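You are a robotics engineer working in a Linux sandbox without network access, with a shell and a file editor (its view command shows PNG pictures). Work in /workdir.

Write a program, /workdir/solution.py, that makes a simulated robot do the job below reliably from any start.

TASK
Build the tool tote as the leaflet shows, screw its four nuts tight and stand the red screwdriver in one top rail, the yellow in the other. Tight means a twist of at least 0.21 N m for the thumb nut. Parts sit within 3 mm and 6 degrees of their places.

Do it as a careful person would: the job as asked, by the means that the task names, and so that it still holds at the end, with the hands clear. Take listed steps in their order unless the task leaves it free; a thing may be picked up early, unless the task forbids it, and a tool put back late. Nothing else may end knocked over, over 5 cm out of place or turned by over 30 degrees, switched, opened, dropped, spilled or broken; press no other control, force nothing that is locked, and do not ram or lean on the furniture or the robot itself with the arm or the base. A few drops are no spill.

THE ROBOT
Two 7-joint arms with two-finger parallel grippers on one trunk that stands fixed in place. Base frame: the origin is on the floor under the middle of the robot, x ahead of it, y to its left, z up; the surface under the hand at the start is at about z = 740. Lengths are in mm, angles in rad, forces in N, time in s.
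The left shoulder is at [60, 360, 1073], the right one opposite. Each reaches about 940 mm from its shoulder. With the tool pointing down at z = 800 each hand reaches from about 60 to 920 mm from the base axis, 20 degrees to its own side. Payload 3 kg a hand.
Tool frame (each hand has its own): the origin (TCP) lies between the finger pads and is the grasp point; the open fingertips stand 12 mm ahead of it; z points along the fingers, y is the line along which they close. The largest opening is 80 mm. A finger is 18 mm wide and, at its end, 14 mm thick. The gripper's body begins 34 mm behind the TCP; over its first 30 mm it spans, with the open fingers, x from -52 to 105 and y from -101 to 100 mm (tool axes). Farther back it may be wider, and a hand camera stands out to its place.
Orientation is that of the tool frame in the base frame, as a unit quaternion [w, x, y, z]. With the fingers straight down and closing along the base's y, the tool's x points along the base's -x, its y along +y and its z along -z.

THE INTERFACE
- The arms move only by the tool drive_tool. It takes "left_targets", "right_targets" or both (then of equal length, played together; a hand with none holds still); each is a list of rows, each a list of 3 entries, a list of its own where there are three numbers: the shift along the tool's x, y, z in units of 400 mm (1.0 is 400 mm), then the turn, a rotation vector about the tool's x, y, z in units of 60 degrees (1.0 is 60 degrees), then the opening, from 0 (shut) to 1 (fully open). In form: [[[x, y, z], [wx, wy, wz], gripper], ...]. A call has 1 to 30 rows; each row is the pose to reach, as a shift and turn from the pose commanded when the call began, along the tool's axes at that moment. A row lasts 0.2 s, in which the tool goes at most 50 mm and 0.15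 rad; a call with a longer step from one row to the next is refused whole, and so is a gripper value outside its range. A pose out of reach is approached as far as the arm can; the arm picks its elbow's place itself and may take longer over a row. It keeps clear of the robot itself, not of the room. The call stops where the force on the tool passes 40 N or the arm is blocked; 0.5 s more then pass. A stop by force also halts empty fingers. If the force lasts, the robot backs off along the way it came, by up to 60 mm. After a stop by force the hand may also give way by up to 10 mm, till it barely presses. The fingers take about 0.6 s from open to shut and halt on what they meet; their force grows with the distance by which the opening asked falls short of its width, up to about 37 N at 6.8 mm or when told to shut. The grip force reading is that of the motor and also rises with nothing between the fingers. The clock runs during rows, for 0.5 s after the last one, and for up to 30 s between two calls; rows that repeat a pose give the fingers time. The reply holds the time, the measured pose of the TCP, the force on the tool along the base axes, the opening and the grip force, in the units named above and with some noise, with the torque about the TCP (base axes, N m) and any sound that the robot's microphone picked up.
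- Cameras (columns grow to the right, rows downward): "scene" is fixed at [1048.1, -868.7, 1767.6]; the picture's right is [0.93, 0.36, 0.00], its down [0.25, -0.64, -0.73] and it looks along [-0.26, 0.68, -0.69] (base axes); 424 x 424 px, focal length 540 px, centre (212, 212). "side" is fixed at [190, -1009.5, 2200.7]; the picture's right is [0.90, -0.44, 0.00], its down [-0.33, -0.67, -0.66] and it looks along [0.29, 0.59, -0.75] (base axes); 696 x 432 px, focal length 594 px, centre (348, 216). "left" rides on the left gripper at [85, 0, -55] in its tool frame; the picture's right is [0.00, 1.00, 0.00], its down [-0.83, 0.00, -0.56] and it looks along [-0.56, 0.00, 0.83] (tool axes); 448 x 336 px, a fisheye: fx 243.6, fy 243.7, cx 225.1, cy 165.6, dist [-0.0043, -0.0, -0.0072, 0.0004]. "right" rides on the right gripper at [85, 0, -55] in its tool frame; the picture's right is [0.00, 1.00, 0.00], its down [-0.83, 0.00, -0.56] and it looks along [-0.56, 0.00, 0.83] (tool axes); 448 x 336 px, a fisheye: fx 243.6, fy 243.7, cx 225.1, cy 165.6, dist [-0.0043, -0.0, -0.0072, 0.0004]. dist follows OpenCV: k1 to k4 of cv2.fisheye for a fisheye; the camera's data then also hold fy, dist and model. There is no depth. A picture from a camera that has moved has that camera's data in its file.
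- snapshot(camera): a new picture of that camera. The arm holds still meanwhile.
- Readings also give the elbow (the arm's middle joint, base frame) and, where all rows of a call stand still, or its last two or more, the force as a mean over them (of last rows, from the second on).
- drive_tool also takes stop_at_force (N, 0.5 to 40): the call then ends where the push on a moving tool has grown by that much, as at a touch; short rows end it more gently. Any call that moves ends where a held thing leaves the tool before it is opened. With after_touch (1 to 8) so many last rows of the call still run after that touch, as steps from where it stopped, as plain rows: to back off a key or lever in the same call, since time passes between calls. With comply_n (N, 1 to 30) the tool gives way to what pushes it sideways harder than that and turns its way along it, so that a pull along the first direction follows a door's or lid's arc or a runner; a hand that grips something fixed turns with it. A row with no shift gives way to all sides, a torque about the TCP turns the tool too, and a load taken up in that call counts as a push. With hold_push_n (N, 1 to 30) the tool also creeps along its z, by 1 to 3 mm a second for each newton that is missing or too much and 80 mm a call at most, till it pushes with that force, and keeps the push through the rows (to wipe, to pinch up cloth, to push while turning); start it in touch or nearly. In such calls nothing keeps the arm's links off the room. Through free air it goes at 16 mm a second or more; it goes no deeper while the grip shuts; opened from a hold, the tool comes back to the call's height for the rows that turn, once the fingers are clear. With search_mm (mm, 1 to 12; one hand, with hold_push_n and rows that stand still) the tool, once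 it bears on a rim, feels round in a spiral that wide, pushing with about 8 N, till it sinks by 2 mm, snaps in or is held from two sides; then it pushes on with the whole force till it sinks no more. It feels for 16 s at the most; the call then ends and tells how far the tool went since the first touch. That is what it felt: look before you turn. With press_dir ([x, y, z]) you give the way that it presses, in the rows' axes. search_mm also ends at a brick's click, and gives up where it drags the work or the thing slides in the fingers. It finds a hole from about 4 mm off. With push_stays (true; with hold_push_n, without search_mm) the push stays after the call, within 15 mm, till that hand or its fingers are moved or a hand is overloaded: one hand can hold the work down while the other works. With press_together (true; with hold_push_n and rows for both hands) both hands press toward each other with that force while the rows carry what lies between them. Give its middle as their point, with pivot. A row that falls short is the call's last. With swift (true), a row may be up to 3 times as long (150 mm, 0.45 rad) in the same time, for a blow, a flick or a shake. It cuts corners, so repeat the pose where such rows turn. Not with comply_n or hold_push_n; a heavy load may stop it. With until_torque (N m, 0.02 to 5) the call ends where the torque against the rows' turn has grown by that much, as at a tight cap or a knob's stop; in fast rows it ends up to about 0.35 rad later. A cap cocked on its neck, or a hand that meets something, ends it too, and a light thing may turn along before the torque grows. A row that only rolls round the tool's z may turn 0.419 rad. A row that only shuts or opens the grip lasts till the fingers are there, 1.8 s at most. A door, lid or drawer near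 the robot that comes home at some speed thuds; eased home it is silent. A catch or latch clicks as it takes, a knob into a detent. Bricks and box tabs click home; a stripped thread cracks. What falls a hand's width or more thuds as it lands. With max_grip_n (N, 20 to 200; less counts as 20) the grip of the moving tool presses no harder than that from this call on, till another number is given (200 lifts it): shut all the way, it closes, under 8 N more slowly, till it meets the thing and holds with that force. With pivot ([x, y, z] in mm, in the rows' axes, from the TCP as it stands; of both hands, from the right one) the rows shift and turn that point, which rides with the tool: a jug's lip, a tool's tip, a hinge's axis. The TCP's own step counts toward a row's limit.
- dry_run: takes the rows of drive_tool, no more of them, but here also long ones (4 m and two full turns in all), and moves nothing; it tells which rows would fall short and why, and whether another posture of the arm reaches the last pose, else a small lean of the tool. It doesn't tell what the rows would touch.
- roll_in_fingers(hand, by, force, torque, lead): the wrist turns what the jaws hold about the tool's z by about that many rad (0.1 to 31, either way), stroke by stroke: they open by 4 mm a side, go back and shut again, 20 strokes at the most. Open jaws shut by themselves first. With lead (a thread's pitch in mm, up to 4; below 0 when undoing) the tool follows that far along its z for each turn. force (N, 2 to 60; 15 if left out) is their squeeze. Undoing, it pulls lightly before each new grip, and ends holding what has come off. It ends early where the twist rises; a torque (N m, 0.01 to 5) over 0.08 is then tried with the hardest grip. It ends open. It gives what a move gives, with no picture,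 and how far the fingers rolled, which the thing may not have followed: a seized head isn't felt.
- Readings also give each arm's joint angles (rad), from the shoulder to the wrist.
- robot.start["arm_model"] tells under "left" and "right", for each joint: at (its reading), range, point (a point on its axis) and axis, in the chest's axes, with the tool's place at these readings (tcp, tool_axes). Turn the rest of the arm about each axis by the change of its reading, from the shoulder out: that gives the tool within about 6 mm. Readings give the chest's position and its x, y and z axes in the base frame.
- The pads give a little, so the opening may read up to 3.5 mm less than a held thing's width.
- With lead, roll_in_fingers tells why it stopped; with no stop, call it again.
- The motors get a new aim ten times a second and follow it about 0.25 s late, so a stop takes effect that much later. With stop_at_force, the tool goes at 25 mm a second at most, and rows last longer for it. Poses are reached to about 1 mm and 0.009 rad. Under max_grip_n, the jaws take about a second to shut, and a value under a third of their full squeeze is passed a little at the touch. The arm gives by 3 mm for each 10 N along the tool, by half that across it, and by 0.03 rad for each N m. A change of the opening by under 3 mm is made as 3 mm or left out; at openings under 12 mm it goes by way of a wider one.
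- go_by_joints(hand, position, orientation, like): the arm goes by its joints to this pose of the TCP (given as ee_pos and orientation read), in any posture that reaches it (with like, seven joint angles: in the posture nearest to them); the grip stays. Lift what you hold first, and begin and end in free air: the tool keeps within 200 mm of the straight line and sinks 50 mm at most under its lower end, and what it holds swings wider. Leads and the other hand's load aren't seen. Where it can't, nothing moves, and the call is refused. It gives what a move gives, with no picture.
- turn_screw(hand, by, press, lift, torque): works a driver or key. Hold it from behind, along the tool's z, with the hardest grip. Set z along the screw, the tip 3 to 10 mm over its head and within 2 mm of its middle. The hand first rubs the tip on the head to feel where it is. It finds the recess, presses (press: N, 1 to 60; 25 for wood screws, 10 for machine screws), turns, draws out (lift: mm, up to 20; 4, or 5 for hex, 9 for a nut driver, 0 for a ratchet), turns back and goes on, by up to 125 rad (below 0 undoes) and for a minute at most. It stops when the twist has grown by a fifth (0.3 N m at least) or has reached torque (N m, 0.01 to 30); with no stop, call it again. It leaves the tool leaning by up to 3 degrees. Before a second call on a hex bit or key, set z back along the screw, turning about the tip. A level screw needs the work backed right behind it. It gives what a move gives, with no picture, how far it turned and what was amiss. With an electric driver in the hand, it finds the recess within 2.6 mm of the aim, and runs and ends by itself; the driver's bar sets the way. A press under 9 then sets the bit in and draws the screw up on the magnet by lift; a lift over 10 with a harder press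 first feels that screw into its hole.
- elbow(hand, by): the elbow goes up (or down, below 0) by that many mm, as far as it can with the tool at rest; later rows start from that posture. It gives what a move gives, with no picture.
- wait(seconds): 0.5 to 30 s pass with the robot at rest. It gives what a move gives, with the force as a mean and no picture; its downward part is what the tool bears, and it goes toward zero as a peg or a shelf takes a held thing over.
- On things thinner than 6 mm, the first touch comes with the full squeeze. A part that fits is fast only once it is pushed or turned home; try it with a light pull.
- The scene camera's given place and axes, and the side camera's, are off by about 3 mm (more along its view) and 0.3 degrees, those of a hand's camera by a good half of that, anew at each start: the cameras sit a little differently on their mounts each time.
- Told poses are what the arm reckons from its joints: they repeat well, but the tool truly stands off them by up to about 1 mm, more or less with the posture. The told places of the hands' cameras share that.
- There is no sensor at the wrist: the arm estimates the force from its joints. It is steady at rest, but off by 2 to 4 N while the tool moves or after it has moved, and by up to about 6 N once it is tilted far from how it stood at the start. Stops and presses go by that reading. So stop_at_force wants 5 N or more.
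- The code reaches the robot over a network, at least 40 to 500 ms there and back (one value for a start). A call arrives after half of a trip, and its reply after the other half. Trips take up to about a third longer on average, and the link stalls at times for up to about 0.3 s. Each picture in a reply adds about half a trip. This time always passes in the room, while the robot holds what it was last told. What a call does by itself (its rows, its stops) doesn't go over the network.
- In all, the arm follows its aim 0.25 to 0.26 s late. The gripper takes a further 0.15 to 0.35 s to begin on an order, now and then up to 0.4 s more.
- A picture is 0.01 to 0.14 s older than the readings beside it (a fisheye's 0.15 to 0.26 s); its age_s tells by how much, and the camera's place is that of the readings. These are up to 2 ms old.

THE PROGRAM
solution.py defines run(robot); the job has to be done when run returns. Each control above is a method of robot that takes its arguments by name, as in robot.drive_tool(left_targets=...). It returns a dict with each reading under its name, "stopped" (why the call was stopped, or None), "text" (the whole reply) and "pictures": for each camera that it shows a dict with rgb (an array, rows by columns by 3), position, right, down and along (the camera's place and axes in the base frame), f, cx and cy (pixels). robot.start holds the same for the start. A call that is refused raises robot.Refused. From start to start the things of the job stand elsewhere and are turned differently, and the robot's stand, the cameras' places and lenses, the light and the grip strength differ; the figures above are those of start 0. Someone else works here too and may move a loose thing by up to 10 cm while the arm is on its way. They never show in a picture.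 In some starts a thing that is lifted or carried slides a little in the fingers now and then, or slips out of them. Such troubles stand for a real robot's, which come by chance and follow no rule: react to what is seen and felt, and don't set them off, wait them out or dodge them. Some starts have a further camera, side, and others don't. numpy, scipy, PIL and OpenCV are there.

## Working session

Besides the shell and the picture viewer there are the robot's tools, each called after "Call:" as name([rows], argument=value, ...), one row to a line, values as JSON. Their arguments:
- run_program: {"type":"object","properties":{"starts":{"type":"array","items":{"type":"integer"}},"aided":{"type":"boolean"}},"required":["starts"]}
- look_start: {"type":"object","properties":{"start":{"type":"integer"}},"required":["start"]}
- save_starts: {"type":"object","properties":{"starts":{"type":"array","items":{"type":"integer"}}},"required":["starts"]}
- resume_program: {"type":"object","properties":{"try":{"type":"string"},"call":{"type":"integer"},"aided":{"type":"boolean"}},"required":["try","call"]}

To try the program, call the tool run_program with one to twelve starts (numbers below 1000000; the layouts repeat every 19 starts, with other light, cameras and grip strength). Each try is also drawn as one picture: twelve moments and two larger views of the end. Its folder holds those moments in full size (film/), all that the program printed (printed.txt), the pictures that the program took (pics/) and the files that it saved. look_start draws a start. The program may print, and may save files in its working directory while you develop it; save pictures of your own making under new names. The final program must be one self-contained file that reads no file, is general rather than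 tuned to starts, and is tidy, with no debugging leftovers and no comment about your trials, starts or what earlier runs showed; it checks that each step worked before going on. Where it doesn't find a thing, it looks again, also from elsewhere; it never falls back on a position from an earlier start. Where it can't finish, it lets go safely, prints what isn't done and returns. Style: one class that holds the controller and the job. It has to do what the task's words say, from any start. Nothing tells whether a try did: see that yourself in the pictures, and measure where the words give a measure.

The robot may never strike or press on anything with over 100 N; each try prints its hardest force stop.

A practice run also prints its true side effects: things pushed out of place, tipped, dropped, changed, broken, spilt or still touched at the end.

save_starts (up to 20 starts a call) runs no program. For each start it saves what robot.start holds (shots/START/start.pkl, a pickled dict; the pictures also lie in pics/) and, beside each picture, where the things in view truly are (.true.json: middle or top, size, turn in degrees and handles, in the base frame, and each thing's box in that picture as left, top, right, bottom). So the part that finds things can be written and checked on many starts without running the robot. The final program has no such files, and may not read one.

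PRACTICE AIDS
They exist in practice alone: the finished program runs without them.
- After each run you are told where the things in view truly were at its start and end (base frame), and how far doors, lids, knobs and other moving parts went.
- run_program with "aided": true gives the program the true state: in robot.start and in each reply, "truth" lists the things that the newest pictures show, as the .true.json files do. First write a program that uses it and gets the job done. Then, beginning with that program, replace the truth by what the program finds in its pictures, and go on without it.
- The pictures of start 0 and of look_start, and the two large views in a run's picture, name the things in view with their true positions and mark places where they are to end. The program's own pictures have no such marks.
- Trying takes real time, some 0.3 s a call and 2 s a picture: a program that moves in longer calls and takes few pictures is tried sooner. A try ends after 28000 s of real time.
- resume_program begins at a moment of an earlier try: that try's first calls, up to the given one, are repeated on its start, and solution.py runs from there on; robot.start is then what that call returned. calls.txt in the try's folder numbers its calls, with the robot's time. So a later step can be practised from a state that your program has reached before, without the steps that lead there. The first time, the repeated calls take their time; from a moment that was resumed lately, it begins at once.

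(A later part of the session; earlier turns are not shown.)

```bash
cd /workdir && cat src/10_geometry* src/20_parts* src/50_arms*
```

```text
"""Build the tool tote of the leaflet with two arms and their hand cameras.

Lengths are in mm and angles in degrees unless named otherwise. A pose is a 4 x 4 matrix.
Parts are found in plan views made from the hand cameras' pictures; their exact poses come from
fitting the edges of small solid models to the pictures.
"""
import itertools
import math
from collections import namedtuple
from types import SimpleNamespace

import cv2
import numpy as np
from scipy.optimize import least_squares
from scipy.spatial import cKDTree
from scipy.spatial.transform import Rotation

# ---------------------------------------------------------------- poses

UP = np.array([0.0, 0.0, 1.0])
NOTHING = np.zeros((0, 3))


def pose(x=0.0, y=0.0, z=0.0, yaw=0.0):
    c, s = np.cos(np.radians(yaw)), np.sin(np.radians(yaw))
    return np.array([[c, -s, 0, x], [s, c, 0, y], [0, 0, 1, z], [0, 0, 0, 1.0]])


def twist(x):
    """The pose for a shift and a rotation vector, six numbers in all."""
    T = np.eye(4)
    T[:3, :3] = cv2.Rodrigues(np.radians(np.asarray(x[3:6], float)))[0]
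    T[:3, 3] = x[:3]
    return T


def untwist(T):
    return np.r_[T[:3, 3], Rotation.from_matrix(T[:3, :3]).as_rotvec(degrees=True)]


def inv(T):
    out = np.eye(4)
    out[:3, :3] = T[:3, :3].T
    out[:3, 3] = -T[:3, :3].T @ T[:3, 3]
    return out


def carry(T, points):
    return np.asarray(points, float) @ T[:3, :3].T + T[:3, 3]


def raised(T, dz):
    return pose(z=dz) @ T


def yaw_of(T):
    return np.degrees(np.arctan2(T[1, 0], T[0, 0]))


def tilt_of(T):
    return np.degrees(np.arccos(np.clip(T[2, 2], -1, 1)))


def wrap(angle, period=360.0):
    return (angle + period / 2) % period - period / 2


def apart(A, B):
    return float(np.hypot(*(A[:2, 3] - B[:2, 3])))


def apart3(A, B):
    return float(np.linalg.norm(A[:3, 3] - B[:3, 3]))


def upright(T):
    return pose(*T[:3, 3], yaw_of(T))


def fallen(T):
    return tilt_of(T) > 7


def stance(T):
    """A part's pose without the slight lean that it has in a slot or that a picture gives it."""
    return T if fallen(T) else upright(T)


def unit(v):
    return v / (np.linalg.norm(v, axis=-1, keepdims=True) + 1e-12)


def heading(T):
    """The yaw of a tool that points down."""
    return yaw_of(T @ inv(tool((0, 0, 0))))


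def tool(point, yaw=0.0, lean=0.0, roll=0.0):
    """A tool pose. At yaw 0 the camera is on the robot's side; lean points the fingers away from it."""
    return pose(*point, yaw) @ twist([0, 0, 0, roll, 0, 0]) @ twist([0, 0, 0, 0, 180 - lean, 0])


# ---------------------------------------------------------------- solid models

# edges: short straight pieces (n, 2, 3); boxes: corners (n, 2, 3); rounds: upright cones (x, y, z0, z1, r0, r1)
Shape = namedtuple("Shape", "edges boxes rounds")


def box(x0, x1, y0, y1, z0, z1):
    return [[x0, y0, z0], [x1, y1, z1]]


def line(a, b, step):
    a, b = np.array(a, float), np.array(b, float)
    cuts = np.linspace(a, b, max(1, int(round(np.linalg.norm(b - a) / step))) + 1)
    return [[p, q] for p, q in zip(cuts, cuts[1:])]


def outline(corners, z, step):
    return [e for a, b in zip(corners, corners[1:] + corners[:1]) for e in line([*a, z], [*b, z], step)]


def circle(x, y, z, r, n):
    a = np.linspace(0, 2 * np.pi, n + 1)
    r = r * (1 + 1 / np.cos(np.pi / n)) / 2
    ring = np.c_[x + r * np.cos(a), y + r * np.sin(a), np.full(n + 1, z)]
    return [[p, q] for p, q in zip(ring, ring[1:])]


def solid(boxes=(), step=None, edges=(), rounds=()):
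    """A shape made of boxes and cones; with step, the boxes' true edges are added to the given ones."""
    boxes = np.array(boxes, float).reshape(-1, 2, 3)
    edges = list(edges)
    for axis in range(3 if step else 0):
        u, v = [a for a in range(3) if a != axis]
        stops = np.unique(boxes[:, :, axis])
        probes = np.zeros((4, 3))
        probes[:, [u, v]] = 0.05 * np.array([[1, 1], [1, -1], [-1, 1], [-1, -1]])
        for a, b, (lo, hi) in itertools.product(np.unique(boxes[:, :, u]), np.unique(boxes[:, :, v]),
                                                zip(stops, stops[1:])):
            ends = np.zeros((2, 3))
            ends[:, u], ends[:, v], ends[:, axis] = a, b, (lo, hi)
            near = (ends.mean(0) + probes)[:, None]
            if ((near > boxes[:, 0]) & (near < boxes[:, 1])).all(2).any(1).sum() % 2:
                edges += line(*ends, step)
    return Shape(np.array(edges, float).reshape(-1, 2, 3), boxes, np.array(rounds, float).reshape(-1, 6))


def merged(placed):
    """One shape from (shape, pose) pairs whose poses are turned by quarter turns only."""
    rounds = [np.r_[carry(T, [*r[:2], 0])[:2], r[2:4] + T[2, 3], r[4:]] for s, T in placed for r in s.rounds]
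    return Shape(np.concatenate([carry(T, s.edges) for s, T in placed]),
                 np.concatenate([np.sort(carry(T, s.boxes), 1) for s, T in placed]),
                 np.array(rounds).reshape(-1, 6))


def distance(shape, points):
    """How far each point is from the shape; 0 inside it."""
    p = points[:, None]
    gap = np.maximum(np.maximum(shape.boxes[:, 0] - p, p - shape.boxes[:, 1]), 0)
    best = np.sqrt((gap ** 2).sum(2)).min(1, initial=1e6)
    for x, y, z0, z1, *radii in shape.rounds:
        side = np.maximum(np.hypot(points[:, 0] - x, points[:, 1] - y) - max(radii), 0)
        best = np.minimum(best, np.hypot(side, np.maximum(np.maximum(z0 - points[:, 2], points[:, 2] - z1), 0)))
    return best


def screened(shape, eye, points, grow):
    """Which points the shape, grown by a margin, hides from the eye."""
    ray = points - eye
    ray = np.where(np.abs(ray) < 1e-6, 1e-6, ray)
    a = (shape.boxes[:, 0] - grow - eye) / ray[:, None]
    b = (shape.boxes[:, 1] + grow - eye) / ray[:, None]
    enter, leave = np.minimum(a, b).max(2), np.maximum(a, b).min(2)
    hit = ((enter < leave) & (enter < 1) & (leave > 0)).any(1)
    flat = (ray[:, :2] ** 2).sum(1)
    for x, y, z0, z1, *radii in shape.rounds:
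        off = eye[:2] - (x, y)
        mid = -(ray[:, :2] @ off) / flat
        room = mid ** 2 - (off @ off - (min(radii) + grow) ** 2) / flat
        half = np.sqrt(np.maximum(room, 0))
        a, b = (z0 - grow - eye[2]) / ray[:, 2], (z1 + grow - eye[2]) / ray[:, 2]
        enter, leave = np.maximum(mid - half, np.minimum(a, b)), np.minimum(mid + half, np.maximum(a, b))
        hit |= (room > 0) & (enter < leave) & (enter < 1) & (leave > 0)
    return hit


def skin(shape, step):
    """Points all over the shape's surface."""
    points = []
    for lo, hi in shape.boxes:
        axes = [np.linspace(a, b, int(np.ceil((b - a) / step)) + 1) for a, b in zip(lo, hi)]
        grid = np.stack(np.meshgrid(*axes), -1).reshape(-1, 3)
        points.append(grid[((grid == lo) | (grid == hi)).any(1)])
    for x, y, z0, z1, r0, r1 in shape.rounds:
        for z, r in np.linspace((z0, r0), (z1, r1), int(np.ceil((z1 - z0) / step)) + 1):
            points.append(np.array(circle(x, y, z, r, max(6, int(6.3 * r / step))))[:, 0])
    return np.concatenate(points)


# ---------------------------------------------------------------- the parts
# Each part's origin is in the middle of its underside, with x along its length.

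TABLE = 740.0
SUNK, DECK, RIM, RAIL_TOP, ROD_TOP = 14.0, 18.0, 88.0, 98.0, 107.0      # heights in the built tote
RODS = [(115.0, 60.0), (-115.0, 60.0), (-115.0, -60.0), (115.0, -60.0)]
NUT_R, NUT_HUB, NUT_H, NUT_GRIP, NUT_GAPE = 13.8, 5.4, 16.0, 15.5, 36.0
THREAD = 6.0                # how far over the rail a nut takes the thread; it sinks by 1 mm a turn


def floor_shape():
    cuts = [(90.9, 5.3), (33.9, 5.3), (33.9, 56.3), (26.1, 56.3), (26.1, 5.3)]
    half = cuts + [(-x, y) for x, y in cuts[::-1]]
    edges = outline(half + [(-x, -y) for x, y in half], DECK, 8)
    edges += outline([(137, 82), (-137, 82), (-137, -82), (137, -82)], DECK, 10)
    for x, y in RODS:
        edges += outline([(x + a, y + b) for a, b in 15.9 * np.array([(1, 1), (-1, 1), (-1, -1), (1, -1)])], DECK, 8)
    rods = [(x, y, DECK, ROD_TOP, 2.8, 2.8) for x, y in RODS]
    return solid([box(-137, 137, -82, 82, 0, DECK)], None, edges, rods)


def post_shape():
    corners = [box(*sorted((4 * a, 15 * a)), *sorted((4 * b, 15 * b)), 0, 74) for a in (1, -1) for b in (1, -1)]
    return solid(corners + [box(-7, 7, -7, 7, 0, 74)], 6, circle(0, 0, 74, 3.75, 8) + circle(0, 0, 0, 3.75, 8))


def board_shape(thickness, panels):
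    """A board whose few edges across its thickness count threefold, as they alone place it when seen edge-on."""
    shape = solid([box(x0, x1, -thickness / 2, thickness / 2, z0, z1) for x0, x1, z0, z1 in panels], 7)
    across = shape.edges[:, 0, 1] != shape.edges[:, 1, 1]
    return shape._replace(edges=np.repeat(shape.edges, np.where(across, 3, 1), 0))


def rail_shape():
    holes = [e for x, y, r in ((60, 11, 4), (-60, 11, 4), (0, -5, 3.75)) for e in circle(x, y, 10, r, 10)]
    return solid([box(-75, 75, -26, 26, 0, 10)], 8, holes)


def nut_shape():
    rims = circle(0, 0, NUT_H, NUT_R, 20) + circle(0, 0, NUT_HUB, NUT_R, 20) + circle(0, 0, 0, 7, 12)
    rims += circle(0, 0, NUT_H, 3.05, 10) + circle(0, 0, 0, 3.05, 10)
    return solid(edges=rims, rounds=[(0, 0, 0, NUT_HUB, 7, 7), (0, 0, NUT_HUB, NUT_H, NUT_R, NUT_R)])


def driver_shape():
    profile = [(57, 10), (59.5, 12), (63, 12), (72, 9), (86, 13), (123, 13), (134, 8.5)]
    handle = [(0, 0, z0, z1, r0, r1) for (z0, r0), (z1, r1) in zip(profile, profile[1:])]
    rims = circle(0, 0, 134, 8.5, 14) + circle(0, 0, 59.5, 12, 14)
    return solid(edges=rims, rounds=[(0, 0, 0, 57, 3, 3)] + handle)


SHAPES = {
    "floor": floor_shape(),
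    "post": post_shape(),
    "long": board_shape(6, [(-107, 107, 0, 70)]),
    "short": board_shape(6, [(-52, 52, 0, 70)]),
    "divider": board_shape(6, [(-55.5, -5.5, 0, 73.5), (5.5, 55.5, 0, 73.5), (-55.5, 55.5, 0, 36.5)]),
    "handle": board_shape(9, [(-90, -34, 0, 73.5), (34, 90, 0, 73.5), (-26, 26, 0, 73.5), (-72, 72, 37, 100),
                              (-60, -43, 90, 148), (43, 60, 90, 148), (-60, 60, 129, 148)]),
    "rail": rail_shape(),
    "nut": nut_shape(),
    "red": driver_shape(),
    "yellow": driver_shape(),
    "rack": solid([box(-136, 136, -145, 145, 0, 22)]),
    "block": solid([box(-65, 65, -20, 20, 0, 44)]),
}
SKINS = {kind: skin(shape, 15 if kind == "rack" else 7) for kind, shape in SHAPES.items()}

# foot: how high it stands over the table as laid out; level: the height at which it shows in a plan view;
# turn: the angle after which it looks the same (0 if round); width: between the fingers;
# sure: the least rating at which it counts as found in a plan view; seen: the least share of its edges
# that a close picture has to show; entry: how far over its seat it first meets the tote;
# seats: its places in the floor's frame.
Kind = namedtuple("Kind", "name colour foot level turn width sure seen entry seats")
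HOLES = [pose(x, 0, RAIL_TOP - 57) for x in (99, -99)]
KINDS = {
    "floor": Kind("floor", "wood", 0, DECK, 180, 0, 0.1, 0.33, 0, [pose()]),
    "post": Kind("corner post", None, 0, 74, 90, 30, 0.09, 0.5, 93, [pose(x, y, SUNK) for x, y in RODS]),
    "short": Kind("short board", "green", 6, 70, 180, 6, 0.1, 0.42, 70, [pose(x, 0, DECK, 90) for x in (115, -115)]),
    "long": Kind("long board", "green", 6, 70, 180, 6, 0.1, 0.42, 70, [pose(0, y, DECK) for y in (60, -60)]),
    "divider": Kind("divider", "wood", 6, 73.5, 180, 6, 0.1, 0.42, 74, [pose(x, 0, SUNK, 90) for x in (30, -30)]),
    "handle": Kind("handle board", "wood", 6, 148, 180, 9, 0.1, 0.42, 74, [pose(0, 0, SUNK)]),
    "rail": Kind("top rail", "wood", 0, 10, 360, 52, 0.45, 0.55, 19, [pose(104, 0, RIM, -90), pose(-104, 0, RIM, 90)]),
    "nut": Kind("thumb nut", "black", 0, NUT_H, 0, 2 * NUT_R, 0.35, 0.48, 9, [pose(*r, RAIL_TOP) for r in RODS]),
    "red": Kind("red screwdriver", "red", 5, 105, 0, 26, 0.04, 0.3, 57, HOLES[:1]),
    "yellow": Kind("yellow screwdriver", "yellow", 5, 105, 0, 26, 0.04, 0.3, 57, HOLES[1:]),
}
BOARDS, DRIVERS, SMALL = ("short", "long", "divider", "handle"), ("red", "yellow"), ("post", "rail", "nut")
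FINISHED = np.concatenate([carry(seat, SKINS[k]) for k in KINDS for seat in KINDS[k].seats if k not in DRIVERS])
IN_RACK = [(kind, pose(x, y, 6)) for kind, x, y in [("short", 70, -126), ("short", -70, -126), ("divider", 72, -63),
                                                    ("divider", -72, -63), ("long", 0, 0), ("long", 0, 63),
                                                    ("handle", 0, 126)]]
FLOOR_RIM = np.array(outline([(137, 82), (-137, 82), (-137, -82), (137, -82)], 0, 15))[:, 0]


def footprint(kind):
    """Points along the outline of a part, as seen from above."""
    corners = cv2.convexHull(SKINS[kind][:, :2].astype(np.float32))[:, 0].tolist()
    return np.array(outline(corners, 0, 12))[:, 0]


def intrusion(route, points):
    """How far the points come into a margin round the floor while it is dragged through these poses."""
    return max(0.0, *(((137 + 22, 82 + 22) - np.abs(carry(inv(T), points)[:, :2])).min(1).max() for T in route))


def middle_of(kind, T):
    """A level frame in the middle of a part."""
    return pose(*carry(T, (0, 0, SKINS[kind][:, 2].max() / 2)))


def flipped(kind, T):
    """The part turned upside down where it is."""
    return T @ twist([0, 0, SKINS[kind][:, 2].max(), 0, 180, 0])


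def alike(kind, T):
    """The poses that put a part in the same place, the most upright first."""
    both = kind in ("post", "short", "long", "rail")
    return sorted([T, flipped(kind, T)] if both else [T], key=tilt_of)


def levelled(kind, T):
    """A part that lies askew, set level about its middle, with its lowest point where it is."""
    axis = max([*T[:3, :3].T, *-T[:3, :3].T], key=lambda a: a[2])
    turn = twist([0, 0, 0, *unit(np.cross(axis, UP)) * np.degrees(np.arccos(min(axis[2], 1)))])
    level = middle_of(kind, T) @ turn @ inv(middle_of(kind, T)) @ T
    return raised(level, carry(T, SKINS[kind])[:, 2].min() - carry(level, SKINS[kind])[:, 2].min())


def guises(part):
    """The poses that a fallen part can be taken for, in its own frame: either way up, as it lies or set level."""
    level = levelled(part.kind, part.pose)
    poses = [part.pose] + [level] * bool(np.linalg.norm(untwist(inv(part.pose) @ level)[3:]) > 3)
    return [inv(part.pose) @ T for P in poses for T in alike(part.kind, P)]


def rests(kind):
    """The ways in which a part can lie on the table, each with a boxy shape that lies so."""
    shape, found = SHAPES[kind], []
    boxes = [*shape.boxes, *(box(-max(r), max(r), -max(r), max(r), z0, z1) for _, _, z0, z1, *r in shape.rounds)]
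    for turn in {"post": [(0, 0), (0, 90)], "rail": [(0, 0), (90, 0)], "nut": [(0, 0), (0, 180), (0, 90)]}.get(
            kind, [(90, 0)] if kind in BOARDS else [(0, 90)]):
        T = twist([0, 0, 0, *turn, 0]).round()
        points = carry(T, SKINS[kind])
        T = pose(*-(points.min(0) + points.max(0))[:2] / 2, -points[:, 2].min()) @ T
        found.append((T, shape if turn in ((0, 0), (0, 180)) else solid(np.sort(carry(T, boxes), 1), 7)))
< truncated lines 348-407 >
...se(yaw=yaw) @ twist([0, 0, KINDS[kind].level / 2, roll, 0, 0]) @
                 tool((-x, 0, tip_depth(lean) - depth), 0, lean) @ pose(yaw=half)) for lean in (0, 15, -15, 30, -30)
                for x in places for roll in (90, -90) for yaw in (0, 180) for half in (0, 180)]
    heights = {"post": (22, 34, 10), "nut": ((NUT_HUB + NUT_H) / 2,)}.get(kind, (88, 63))
    leans = (180, 165, 150, 135, 120) if kind == "nut" else (90, 75, 105, 60, 120)
    return [(rank / 2 + back / 5, pose(yaw=yaw) @ tool((0, 0, z), 0, side * lean) @ pose(z=-back))
            for rank, lean in enumerate(leans) for back in ((3, 9.5) if kind == "nut" else (2.5,)) for z in heights
            for side in (1, -1) for yaw in range(0, 360, KINDS[kind].turn or 15)]


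def span(kind, grasp):
    """How thick the part is between the fingers."""
    return KINDS[kind].level if kind in BOARDS + ("rail",) and abs(grasp[2, 1]) > 0.7 else KINDS[kind].width


def squared(kind, grasp):
    """A grasp as it is once the pads have tilted the handle board to lie flat between them."""
    slight = kind == "handle" and abs(grasp[2, 1]) < 0.2
    return twist([0, 0, 0, -np.degrees(np.arcsin(slight * grasp[2, 1])) * np.sign(grasp[1, 1]), 0, 0]) @ grasp


GRASPS = {kind: grasps(kind) for kind in KINDS if kind != "floor"}
SIDE_GRASPS = {kind: side_grasps(kind) for kind in GRASPS}
UPRIGHT_ON_NUT = [(cost, grasp) for cost, grasp in GRASPS["nut"] if cost == 0]
AT_BOARD_END = [(lean / 10, pose(yaw=yaw) @ tool((-101, 0, 65), 0, lean)) for lean in (10, 20, 0) for yaw in (0, 180)]
FINGERTIP_DOWN = [(abs(lean) / 5, tool((0, 0, 1 + tip_depth(lean)), yaw, lean))
                  for lean in range(-50, 51, 5) for yaw in range(0, 360, 20)]


def on_top(part):
    """Ways to stand the shut fingertips on a part: in its middle, or toward one of its ends."""
    T, size = stance(part.pose), np.ptp(SKINS[part.kind], axis=0)
    points, ways = carry(T, SKINS[part.kind]), []
    for side in (0, 1, -1) if size.max() > 100 else (0,):
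        spot = middle_of(part.kind, T)[:2, 3] + 0.3 * side * size.max() * T[:2, size.argmax()]
        top = inv(T) @ pose(*spot, points[np.linalg.norm(points[:, :2] - spot, axis=1) < 17, 2].max(), yaw_of(T))
        ways += [(cost + abs(side), top @ grasp) for cost, grasp in FINGERTIP_DOWN]
    if fallen(T):
        ways = [way for way in ways if distance(RIG, carry(inv(way[1]), SKINS[part.kind][::5])).min() > 5]
    return sorted(ways, key=lambda way: way[0])


def turned(turn, ways):
    return [(cost, turn @ grasp) for cost, grasp in ways]


def touches(part):
    """All the ways in which a hand can move a part that stands as it should."""
    return sorted(GRASPS[part.kind] + (on_top(part) if part.kind == "rail" else []), key=lambda way: way[0])


def takings(kind, given):
    """The ways, as (how the part is turned over, grasp), to take a part that the other hand holds with this grasp."""
    body = hand_shape(min(80.0, span(kind, given) + 10))
    taking = skin(hand_shape(gape(kind, GRASPS[kind][0][1])), 8)
    for (_, grasp), turn in itertools.product(GRASPS[kind], alike(kind, pose())):
        T = inv(given) @ turn @ grasp
        if T[2, 2] < 0.3 and all(distance(body, carry(T @ pose(z=z), taking)).min() > 3.5 for z in (0, -20)):
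            yield turn, grasp


def lift(kind):
    """How far a part is raised before it is carried off."""
    return 50.0 if kind in DRIVERS else 22.0


def gape(kind, grasp):
    """How far the fingers open to take a part, or to stand on it."""
    if distance(SHAPES[kind], carry(grasp, [(-9, 0, 12), (9, 0, 12), (0, 0, 6)])).min() > 0.5:
        return 0.0
    return min(80.0, span(kind, grasp) + {"handle": 52.0, "nut": 16.0}.get(kind, 22.0))


# ---------------------------------------------------------------- the job

HANDS = ("left", "right")
OTHER = {"left": "right", "right": "left"}
SIDE = {"left": 1, "right": -1}
WORKTOP = ((530, 990), (-680, 680))
NEAR_EDGE, RIGHT_EDGE = 520.0, -480.0                       # the table reaches at least this far
LEAFLET_FOOT, LEAFLET_END = 935.0, -215.0                   # the leaflet leans back from beyond this x, left of this y
SITE = pose(630, -20, TABLE, 90)                            # about where both hands reach all of the tote
HOVER = 30.0                                                # how far above its entry a part is first looked at
TIGHT = (0.25, 0.3)                                         # N m: the twist asked for, with a margin for the reading's noise
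PAD_TORQUE = 0.012                                          # N m that the pads pass to a nut for each N of grip
BENDS = [(0.5, 0.5, 0.5), (0.5, 0.9, 0.1), (0.9, 0.5, 0.1), (0.1, 0.9, 0.3), (0.9, 0.9, 0.2), (0.8, 0.0, 0.0)]
DITHER = [(0, 0, 0), (0, 0, 0), (0.7, 0, 0), (-0.7, 0, 0), (0, 0.7, 0), (0, -0.7, 0), (0, 0, 0.5), (0, 0, -0.5)]

# cost: of the grasp itself; cramp: what little room and a long way add to it
Hold = namedtuple("Hold", "hand grasp cost cramp")


class Trouble(Exception):
    """A step did not go as planned."""


class ToteBuilder:
    def __init__(self, robot):
        self.robot = robot
        self.now = robot.start
        chest = np.eye(4)
        chest[:3, :3], chest[:3, 3] = np.array(self.now["chest axes"]).T, self.now["chest position"]
        self.shoulder = {h: carry(chest, robot.start["arm_model"][h]["point"][1]) for h in HANDS}
        self.bias = {h: np.zeros(3) for h in HANDS}         # the tool's reading less its place by the camera's data
        self.aim = {h: self.tcp(h) for h in HANDS}          # the pose last commanded
        self.opening = {h: 80.0 for h in HANDS}
        self.mount = {h: np.eye(4) for h in HANDS}          # how each camera truly sits
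        self.calibrated = {h: False for h in HANDS}
        self.held = {h: None for h in HANDS}
        self.busy = None                                    # the hand that moved last
        self.floor = None
        self.loose = []                                     # parts on the table
        self.built = [SimpleNamespace(kind="floor", seat=pose(), fast=True)]        # parts in the tote
        self.stands = []                                    # the boards' rack and the screwdrivers' block
        self.right_edge = RIGHT_EDGE                        # how far the table is known to reach
        self.block_home = None                              # where the block stood, while it is pulled aside
        self.pulled_for = []                                # the parts for whose sake it was pulled
        self.drag = None                                    # how the floor is going to be dragged
        self.drags = 0                                      # how often it has been
        self.sited = False                                  # whether the floor lies where it is to stay

    # ------------------------------------------------------------ the arms

    def tcp(self, hand):
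        w, *xyz = self.now[hand + "_orientation"]
        T = pose(*self.now[hand + "_ee_pos"] - self.bias[hand])
        T[:3, :3] = Rotation.from_quat([*xyz, w]).as_matrix()
        return T

    def width(self, hand):
        return self.now[hand + "_gripper_width"]

    def bearing(self, hand, point):
        arm = point - self.shoulder[hand]
        return np.degrees(np.arctan2(arm[1], arm[0]))

    def reaches(self, hand, T, spare=4.0):
        arm = posture(self.shoulder[hand], T)
        return spare < arm.stretch < 460 and abs(arm.turn) < WRIST_SWING - 15

    def pulled_in(self, hand, T, spare=4.0):
        """T, drawn toward the shoulder as far as the arm's length asks."""
        inward = unit((self.shoulder[hand] - T[:3, 3]) * (1, 1, 0))
        for _ in range(3):
            T = pose(*inward * max(0.0, spare - posture(self.shoulder[hand], T).stretch)) @ T
        return T

    def drive(self, hand, path, openings=None, **options):
        """Take the tool through the poses, one to a row. Tells whether it was stopped by a force."""
        openings = openings or [self.opening[hand]] * len(path)
        self.opening[hand], self.busy = openings[-1], hand
        for first in range(0, len(path), 20):
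            start, part = self.aim[hand], path[first:first + 20]
            steps = [untwist(inv(start) @ T) for T in part]
            rows = [[(s[:3] / 400).tolist(), (s[3:] / 60).tolist(), w / 80] for s, w in zip(steps, openings[first:])]
            self.now = self.robot.drive_tool(**{hand + "_targets": rows}, **options)
            stopped, tcp = self.now["stopped"], self.tcp(hand)
            touched = bool(stopped) and "as much as was asked" in self.now["text"]
            self.aim[hand] = nearest_on([start] + part, tcp) if touched else part[-1]
            miss = untwist(inv(self.aim[hand]) @ tcp)
            shift, turn = np.linalg.norm(miss[:3]), np.linalg.norm(miss[3:])
            short = "out of reach" in self.now["text"]
            if short or (stopped and not touched) or (not touched and (shift > 1.8 or turn > 1)):
                self.aim[hand] = tcp
            self.check_grip(hand)
            if short or (not options and (stopped or shift > 12 or turn > 5)):
                raise Trouble(f"the {hand} arm did not get where it was sent")
            if stopped:
                return True
        return False

    def check_grip(self, hand):
        part = self.held[hand]
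        if part and ("left the tool" in self.now["text"] or self.width(hand) < 0.875 * part.span - 4.5):
            self.held[hand], self.aim[hand] = None, self.tcp(hand)
            raise Trouble(f"a {KINDS[part.kind].name} slipped out of the fingers")

    def move(self, hand, T, step=40.0, turn=7.5, rest=0, **options):
        return self.drive(hand, between(self.shoulder[hand], self.aim[hand], T, step, turn) + [T] * rest, **options)

    def feel(self, hand, T, force):
        """Go straight to T till the tool meets this force; slowly at both ends, where it is likely to."""
        start = self.aim[hand]
        length, gone, shares = max(apart3(start, T), 1.0), 0.0, []
        while gone < length:
            gone += 2.5 if gone < 9 or gone > length - 14 else 5.0
            shares.append(min(1.0, gone / length))
        path = [start @ twist(share * untwist(inv(start) @ T)) for share in shares]
        return self.drive(hand, path + [T], stop_at_force=force)

    def grip(self, hand, opening):
        self.opening[hand] = float(opening)
        self.drive(hand, [self.aim[hand]] * 2)
        return self.width(hand)

    def settle(self, hand, T, points, within=0.45):
        """Move to T, and correct till these points of the tool's frame are where they should be."""
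        for _ in range(4):
            before = self.now[hand + "_wrist_force"][2]
            self.move(hand, T, step=15, rest=1)
            if self.now[hand + "_wrist_force"][2] > before + 9:
                raise Trouble("a part met the tote too early")
            miss = np.linalg.norm((carry(self.tcp(hand), points) - carry(T, points))[:, :2], axis=1).max()
            if miss < within:
                break
            self.aim[hand] = T @ twist(0.6 * untwist(inv(T) @ self.tcp(hand)))

    def raise_elbow(self, hand):
        """The arm lets its elbow wander sideways, but reach and room are reckoned with it up."""
        arm = posture(self.shoulder[hand], self.aim[hand]).wrist - self.shoulder[hand]
        aside = unit(np.cross(arm, UP)) @ (self.now[hand + "_elbow"] - self.shoulder[hand])
        if abs(aside) > 110:
            self.now = self.robot.elbow(hand=hand, by=300)
            log("elbow", aside, unit(np.cross(arm, UP)) @ (self.now[hand + "_elbow"] - self.shoulder[hand]))

    def travel(self, hand, T, rest=0):
        """Take the hand to T over everything on the table, with the other hand out of the way."""
        other = OTHER[hand]
        if not self.held[other] and apart(self.aim[other], self.home(other)) > 8 and apart(T, self.home(hand)) > 8:
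            self.travel(other, self.home(other))
        shoulder, start, part = self.shoulder[hand], self.aim[hand], self.held[hand]
        cloud = self.cloud()
        low = 835 + start[2, 3] - carry(start @ part.grasp, SKINS[part.kind])[:, 2].min() if part else 935
        for height in np.arange(max(low, min(start[2, 3], T[2, 3])), 1150, 20):
            A, B = (raised(P, max(0.0, height - P[2, 3])) for P in (start, T))
            across = [self.pulled_in(hand, P) for P in [A] + between(shoulder, A, B, 36)]
            if all(self.room(hand, P, 80, cloud, part) > 20 for P in across):
                break
        path = between(shoulder, start, across[0], 30) + across[1:] + between(shoulder, across[-1], T, 30)
        self.drive(hand, [self.pulled_in(hand, P, 2) for P in path] + [T] * rest)
        self.raise_elbow(hand)

    def home(self, hand):
        """Where the hand waits; over the table if it holds a part."""
        return tool((600, SIDE[hand] * 420, 1090) if self.held[hand] else (430, SIDE[hand] * 480, 1050))

    def back_off(self, hand):
        """Get a hand out from among the parts, wherever it was stopped."""
        if self.held[hand] or self.aim[hand][2, 3] > 940:
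            return
        if self.width(hand) > 2 and self.opening[hand] < self.width(hand):
            self.grip(hand, min(80.0, self.width(hand) + 12))
        self.move(hand, self.pulled_in(hand, self.aim[hand] @ pose(z=-60)), step=15)

    # ------------------------------------------------------------ room for the hand

    def things(self, *but):
        """Everything on the table as (kind, pose)."""
        parts = [(p.kind, p.pose) for p in self.loose + self.stands if not any(p is b for b in but)]
        built = [p for p in self.built if self.floor is not None and not any(p is b for b in but)]
        return parts + [(p.kind, self.floor @ p.seat) for p in built]

    def cloud(self, *but):
        return heap(*(carry(T, SKINS[kind]) for kind, T in self.things(*but)))

    def room(self, hand, T, opening, cloud, part=None):
        """The gap, up to 25 mm, that the hand at T and the part in it leave to the table and the cloud's points."""
        corners = carry(T, RIG_CORNERS)
        lowest = corners[:, 2].min()
        leaflet = np.maximum(LEAFLET_FOOT + 0.3 * (corners[:, 2] - TABLE) - corners[:, 0], LEAFLET_END - corners[:, 1])
        gaps = [25, lowest - TABLE, leaflet.min() + 10, arm_gap(self.shoulder[hand], T, cloud)]
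        bodies = [(RIG, T, lowest), (Shape((), np.array(fingers(opening)), ()), T, T[2, 3] - 20)]
        if part:
            bodies.append((SHAPES[part.kind], T @ part.grasp, carry(T @ part.grasp, SKINS[part.kind])[:, 2].min()))
        for shape, place, bottom in bodies:
            points = carry(inv(place), above(cloud, bottom - 25))
            reach = np.abs(shape.boxes).max((0, 1), initial=40) + 25
            gaps.append(distance(shape, points[(np.abs(points[:, :2]) < reach[:2]).all(1)]).min(initial=25))
        return min(gaps)
```

```bash
cd /workdir && sed -n 145,212p src/20_parts.py; cat src/40_paths.py
```

```text
        points = carry(T, SKINS[kind])
        T = pose(*-(points.min(0) + points.max(0))[:2] / 2, -points[:, 2].min()) @ T
        found.append((T, shape if turn in ((0, 0), (0, 180)) else solid(np.sort(carry(T, boxes), 1), 7)))
    return found


def turns(kind):
    """The turns about its upright that leave a part as it is."""
    return [pose(yaw=a) for a in range(0, 360, KINDS[kind].turn or 15)]


# ---------------------------------------------------------------- the hand, in the tool frame

LENS = np.array([85.0, 0.0, -55.0])
CAMERA = pose(*LENS) @ twist([0, 0, 0, 0, -34.16, 0]) @ pose(yaw=90)
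PALM = [box(-24, 24, -102, 102, -66, -34), box(-31, 31, -102, 102, -112, -66), box(-52, -24, -17, 17, -81, -45)]
RIG = solid(PALM + [box(70, 112, -17, 17, -84, -44), box(24, 90, -10, 10, -105, -65), box(-95, 0, -36, 36, -158, -100)],
            rounds=[(0, 0, -260, -100, 48, 48)])
RIG_CORNERS = skin(RIG, 60)


def fingers(opening):
    return [box(-x, x, *sorted((side * (opening / 2 + inner), side * (opening / 2 + outer))), z0, z1)
            for x, inner, outer, z0, z1 in ((9, 0, 14, -6, 12), (10, 6, 21, -20, -6), (11, 8, 26, -34, -20))
            for side in (1, -1)]


def tip_depth(lean):
    """How far the fingertips reach below the TCP."""
    return 12 * np.cos(np.radians(lean)) + 9 * abs(np.sin(np.radians(lean)))


def fingertips(T, opening):
    """The height of the lowest corner of the fingers."""
    return T[2, 3] + 12 * T[2, 2] - 9 * abs(T[2, 0]) - (opening / 2 + 14) * abs(T[2, 1])


def hand_shape(opening):
    return solid(list(RIG.boxes) + fingers(opening), rounds=RIG.rounds)


def grasps(kind):
    """Ways to hold a part, as (cost, the tool's pose in the part's frame), the cheapest first."""
    holds = {"post": [(0, 66)], "long": [(-45, 62), (-60, 62)], "short": [(0, 62), (-20, 62), (-30, 62)],
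             "divider": [(-22, 65.5), (22, 65.5), (-33, 65.5)], "handle": [(-20, 140), (-45, 140), (45, 140)],
             "rail": [(-45, 15), (-60, 15), (60, 15)], "nut": [(0, NUT_GRIP)]}.get(kind, [(0, 113)])
    tilts = (0, 2, -2, 4, -4, 6, -6, 8, -8) if kind == "handle" else (0,)
    found = []
    for (rank, (x, z)), lean, tilt in itertools.product(enumerate(holds), range(-55, 56, 5), tilts):
        grasp = tool((x, 0, max(z, tip_depth(lean) + 3)), 0, lean)
        if distance(RIG, carry(inv(grasp), SKINS[kind])).min() > 3:
            cost = rank + abs(lean) / (5 if lean > 0 else 4) + abs(tilt)
            found += [(cost, twist([0, 0, 0, tilt, 0, 0]) @ pose(yaw=yaw) @ grasp)
                      for yaw in range(0, 360, min(KINDS[kind].turn, 180) or 15)]
    return sorted(found, key=lambda g: g[0])


def side_grasps(kind):
    """Ways to hold a part that has fallen over, leaving room for the other hand to take it the right way."""
    if kind in BOARDS + ("rail",):
        places = {"long": (20, 45, 70, 90), "short": (38,), "divider": (38,), "handle": (), "rail": (60, 30)}[kind]
        depth = -8.0 if kind == "rail" else 1.8
        return [(abs(lean) / 10, pose(yaw=yaw) @ twist([0, 0, KINDS[kind].level / 2, roll, 0, 0]) @
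                 tool((-x, 0, tip_depth(lean) - depth), 0, lean) @ pose(yaw=half)) for lean in (0, 15, -15, 30, -30)
                for x in places for roll in (90, -90) for yaw in (0, 180) for half in (0, 180)]
    heights = {"post": (22, 34, 10), "nut": ((NUT_HUB + NUT_H) / 2,)}.get(kind, (88, 63))
    leans = (180, 165, 150, 135, 120) if kind == "nut" else (90, 75, 105, 60, 120)
    return [(rank / 2 + back / 5, pose(yaw=yaw) @ tool((0, 0, z), 0, side * lean) @ pose(z=-back))
# ---------------------------------------------------------------- reach and paths

UPPER_ARM, FOREARM, WRIST_OFFSET, WRIST_TO_TCP = 326.6, 392.8, 88.0, 207.0
WRIST_MIDDLE, WRIST_SWING = 45.0, 164.0     # the last joint's range; its middle is turned toward the other arm


# stretch: the mm that the arm could still go out; turn: the last joint's angle from its middle
Posture = namedtuple("Posture", "stretch turn wrist outward elbow")


def posture(shoulder, T):
    """How the arm stands, with its elbow up, when the tool is at T."""
    zx, zy, zz = T[:3, 2].tolist()
    flange = x, y, z = (T[:3, 3] - WRIST_TO_TCP * T[:3, 2] - shoulder).tolist()
    pitch, least = 0.0, math.asin(max(zz, -1.0)) + 0.2
    for _ in range(3):
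        flat = math.cos(pitch) / math.hypot(x, y)
        along = flat * (x * zx + y * zy) + math.sin(pitch) * zz
        outward = flat * x - along * zx, flat * y - along * zy, math.sin(pitch) - along * zz
        scale = WRIST_OFFSET / math.hypot(*outward)
        x, y, z = (f - scale * o for f, o in zip(flange, outward))
        span = math.hypot(x, y, z)
        dip = math.acos(min(1.0, (FOREARM ** 2 + span ** 2 - UPPER_ARM ** 2) / (2 * FOREARM * span)))
        slope = math.asin(z / span) - dip
        pitch = max(min(slope - 0.21, 0.0), least)
    outward, flat = np.array(outward) * scale / WRIST_OFFSET, math.cos(slope) / math.hypot(x, y)
    last = math.degrees(math.atan2(outward @ T[:3, 1], -outward @ T[:3, 0]))
    wrist = shoulder + (x, y, z)
    return Posture(UPPER_ARM + FOREARM - span, wrap(last - math.copysign(WRIST_MIDDLE, shoulder[1])),
                   wrist, outward, wrist - FOREARM * np.array([flat * x, flat * y, math.sin(slope)]))


def arm_gap(shoulder, T, points):
    """How close the wrist's housing and the forearm come to the points and the table."""
    arm = posture(shoulder, T)
    axis = np.cross(arm.outward, T[:3, 2])
    points = above(points, arm.wrist[2] - 125) - arm.wrist
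    along = points @ axis
    around = np.sqrt(np.maximum((points ** 2).sum(1) - along ** 2, 0))
    gaps = [np.hypot(np.maximum(np.abs(along - 40) - 100, 0), np.maximum(around - 56, 0)).min(initial=99),
            arm.wrist[2] - 56 + min(140 * axis[2], -60 * axis[2]) - TABLE]
    for start in (20 * axis, 90 * axis):
        run = arm.elbow - arm.wrist - start
        share = np.clip((points - start) @ run / (run @ run), 0, 1)
        gaps.append(np.linalg.norm(points - start - share[:, None] * run, axis=1).min(initial=150) - 52)
    return min(gaps) - 4


def heap(*clouds):
    """Point clouds as one, the lowest points first."""
    points = np.concatenate([NOTHING, *clouds])
    return points[np.argsort(points[:, 2])]


def above(points, z):
    return points[np.searchsorted(points[:, 2], z):]


def split(shoulder, T):
    """A tool pose as place, swing from upright, and a yaw that keeps within the last joint's range."""
    axis = np.cross(-UP, T[:3, 2])
    swing = unit(axis) * np.degrees(np.arctan2(np.linalg.norm(axis), -T[2, 2]))
    arm = T[:3, 3] - WRIST_TO_TCP * T[:3, 2] - shoulder
    about = np.degrees(np.arctan2(arm[1], arm[0])) - np.sign(shoulder[1]) * WRIST_MIDDLE - posture(shoulder, T).turn
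    return np.r_[T[:3, 3], swing, about + wrap(heading(twist([0, 0, 0, *-swing]) @ T) - about)]


def nearest_on(path, T):
    """The pose on a path that lies nearest to T."""
    poses = [A @ twist(share * untwist(inv(A) @ B)) for A, B in zip(path, path[1:]) for share in np.linspace(0, 1, 21)]
    return min(poses, key=lambda P: np.linalg.norm(untwist(inv(P) @ T)))


def rolled(T, angle, step):
    """Poses that only roll the tool about the fingers' axis."""
    return [T @ pose(yaw=a) for a in np.linspace(0, angle, int(abs(angle) / step) + 2)[1:]]


def between(shoulder, A, B, step=40.0, turn=7.5):
    """Tool poses from A to B, evenly spaced."""
    a, b = split(shoulder, A), split(shoulder, B)
    change = b - a
    n = int(max(np.linalg.norm(change[:3]) / step, (np.linalg.norm(change[3:6]) + abs(change[6])) / turn)) + 1
    return [twist(x[:6]) @ tool((0, 0, 0), x[6]) for x in np.linspace(a, b, n + 1)[1:]]
```

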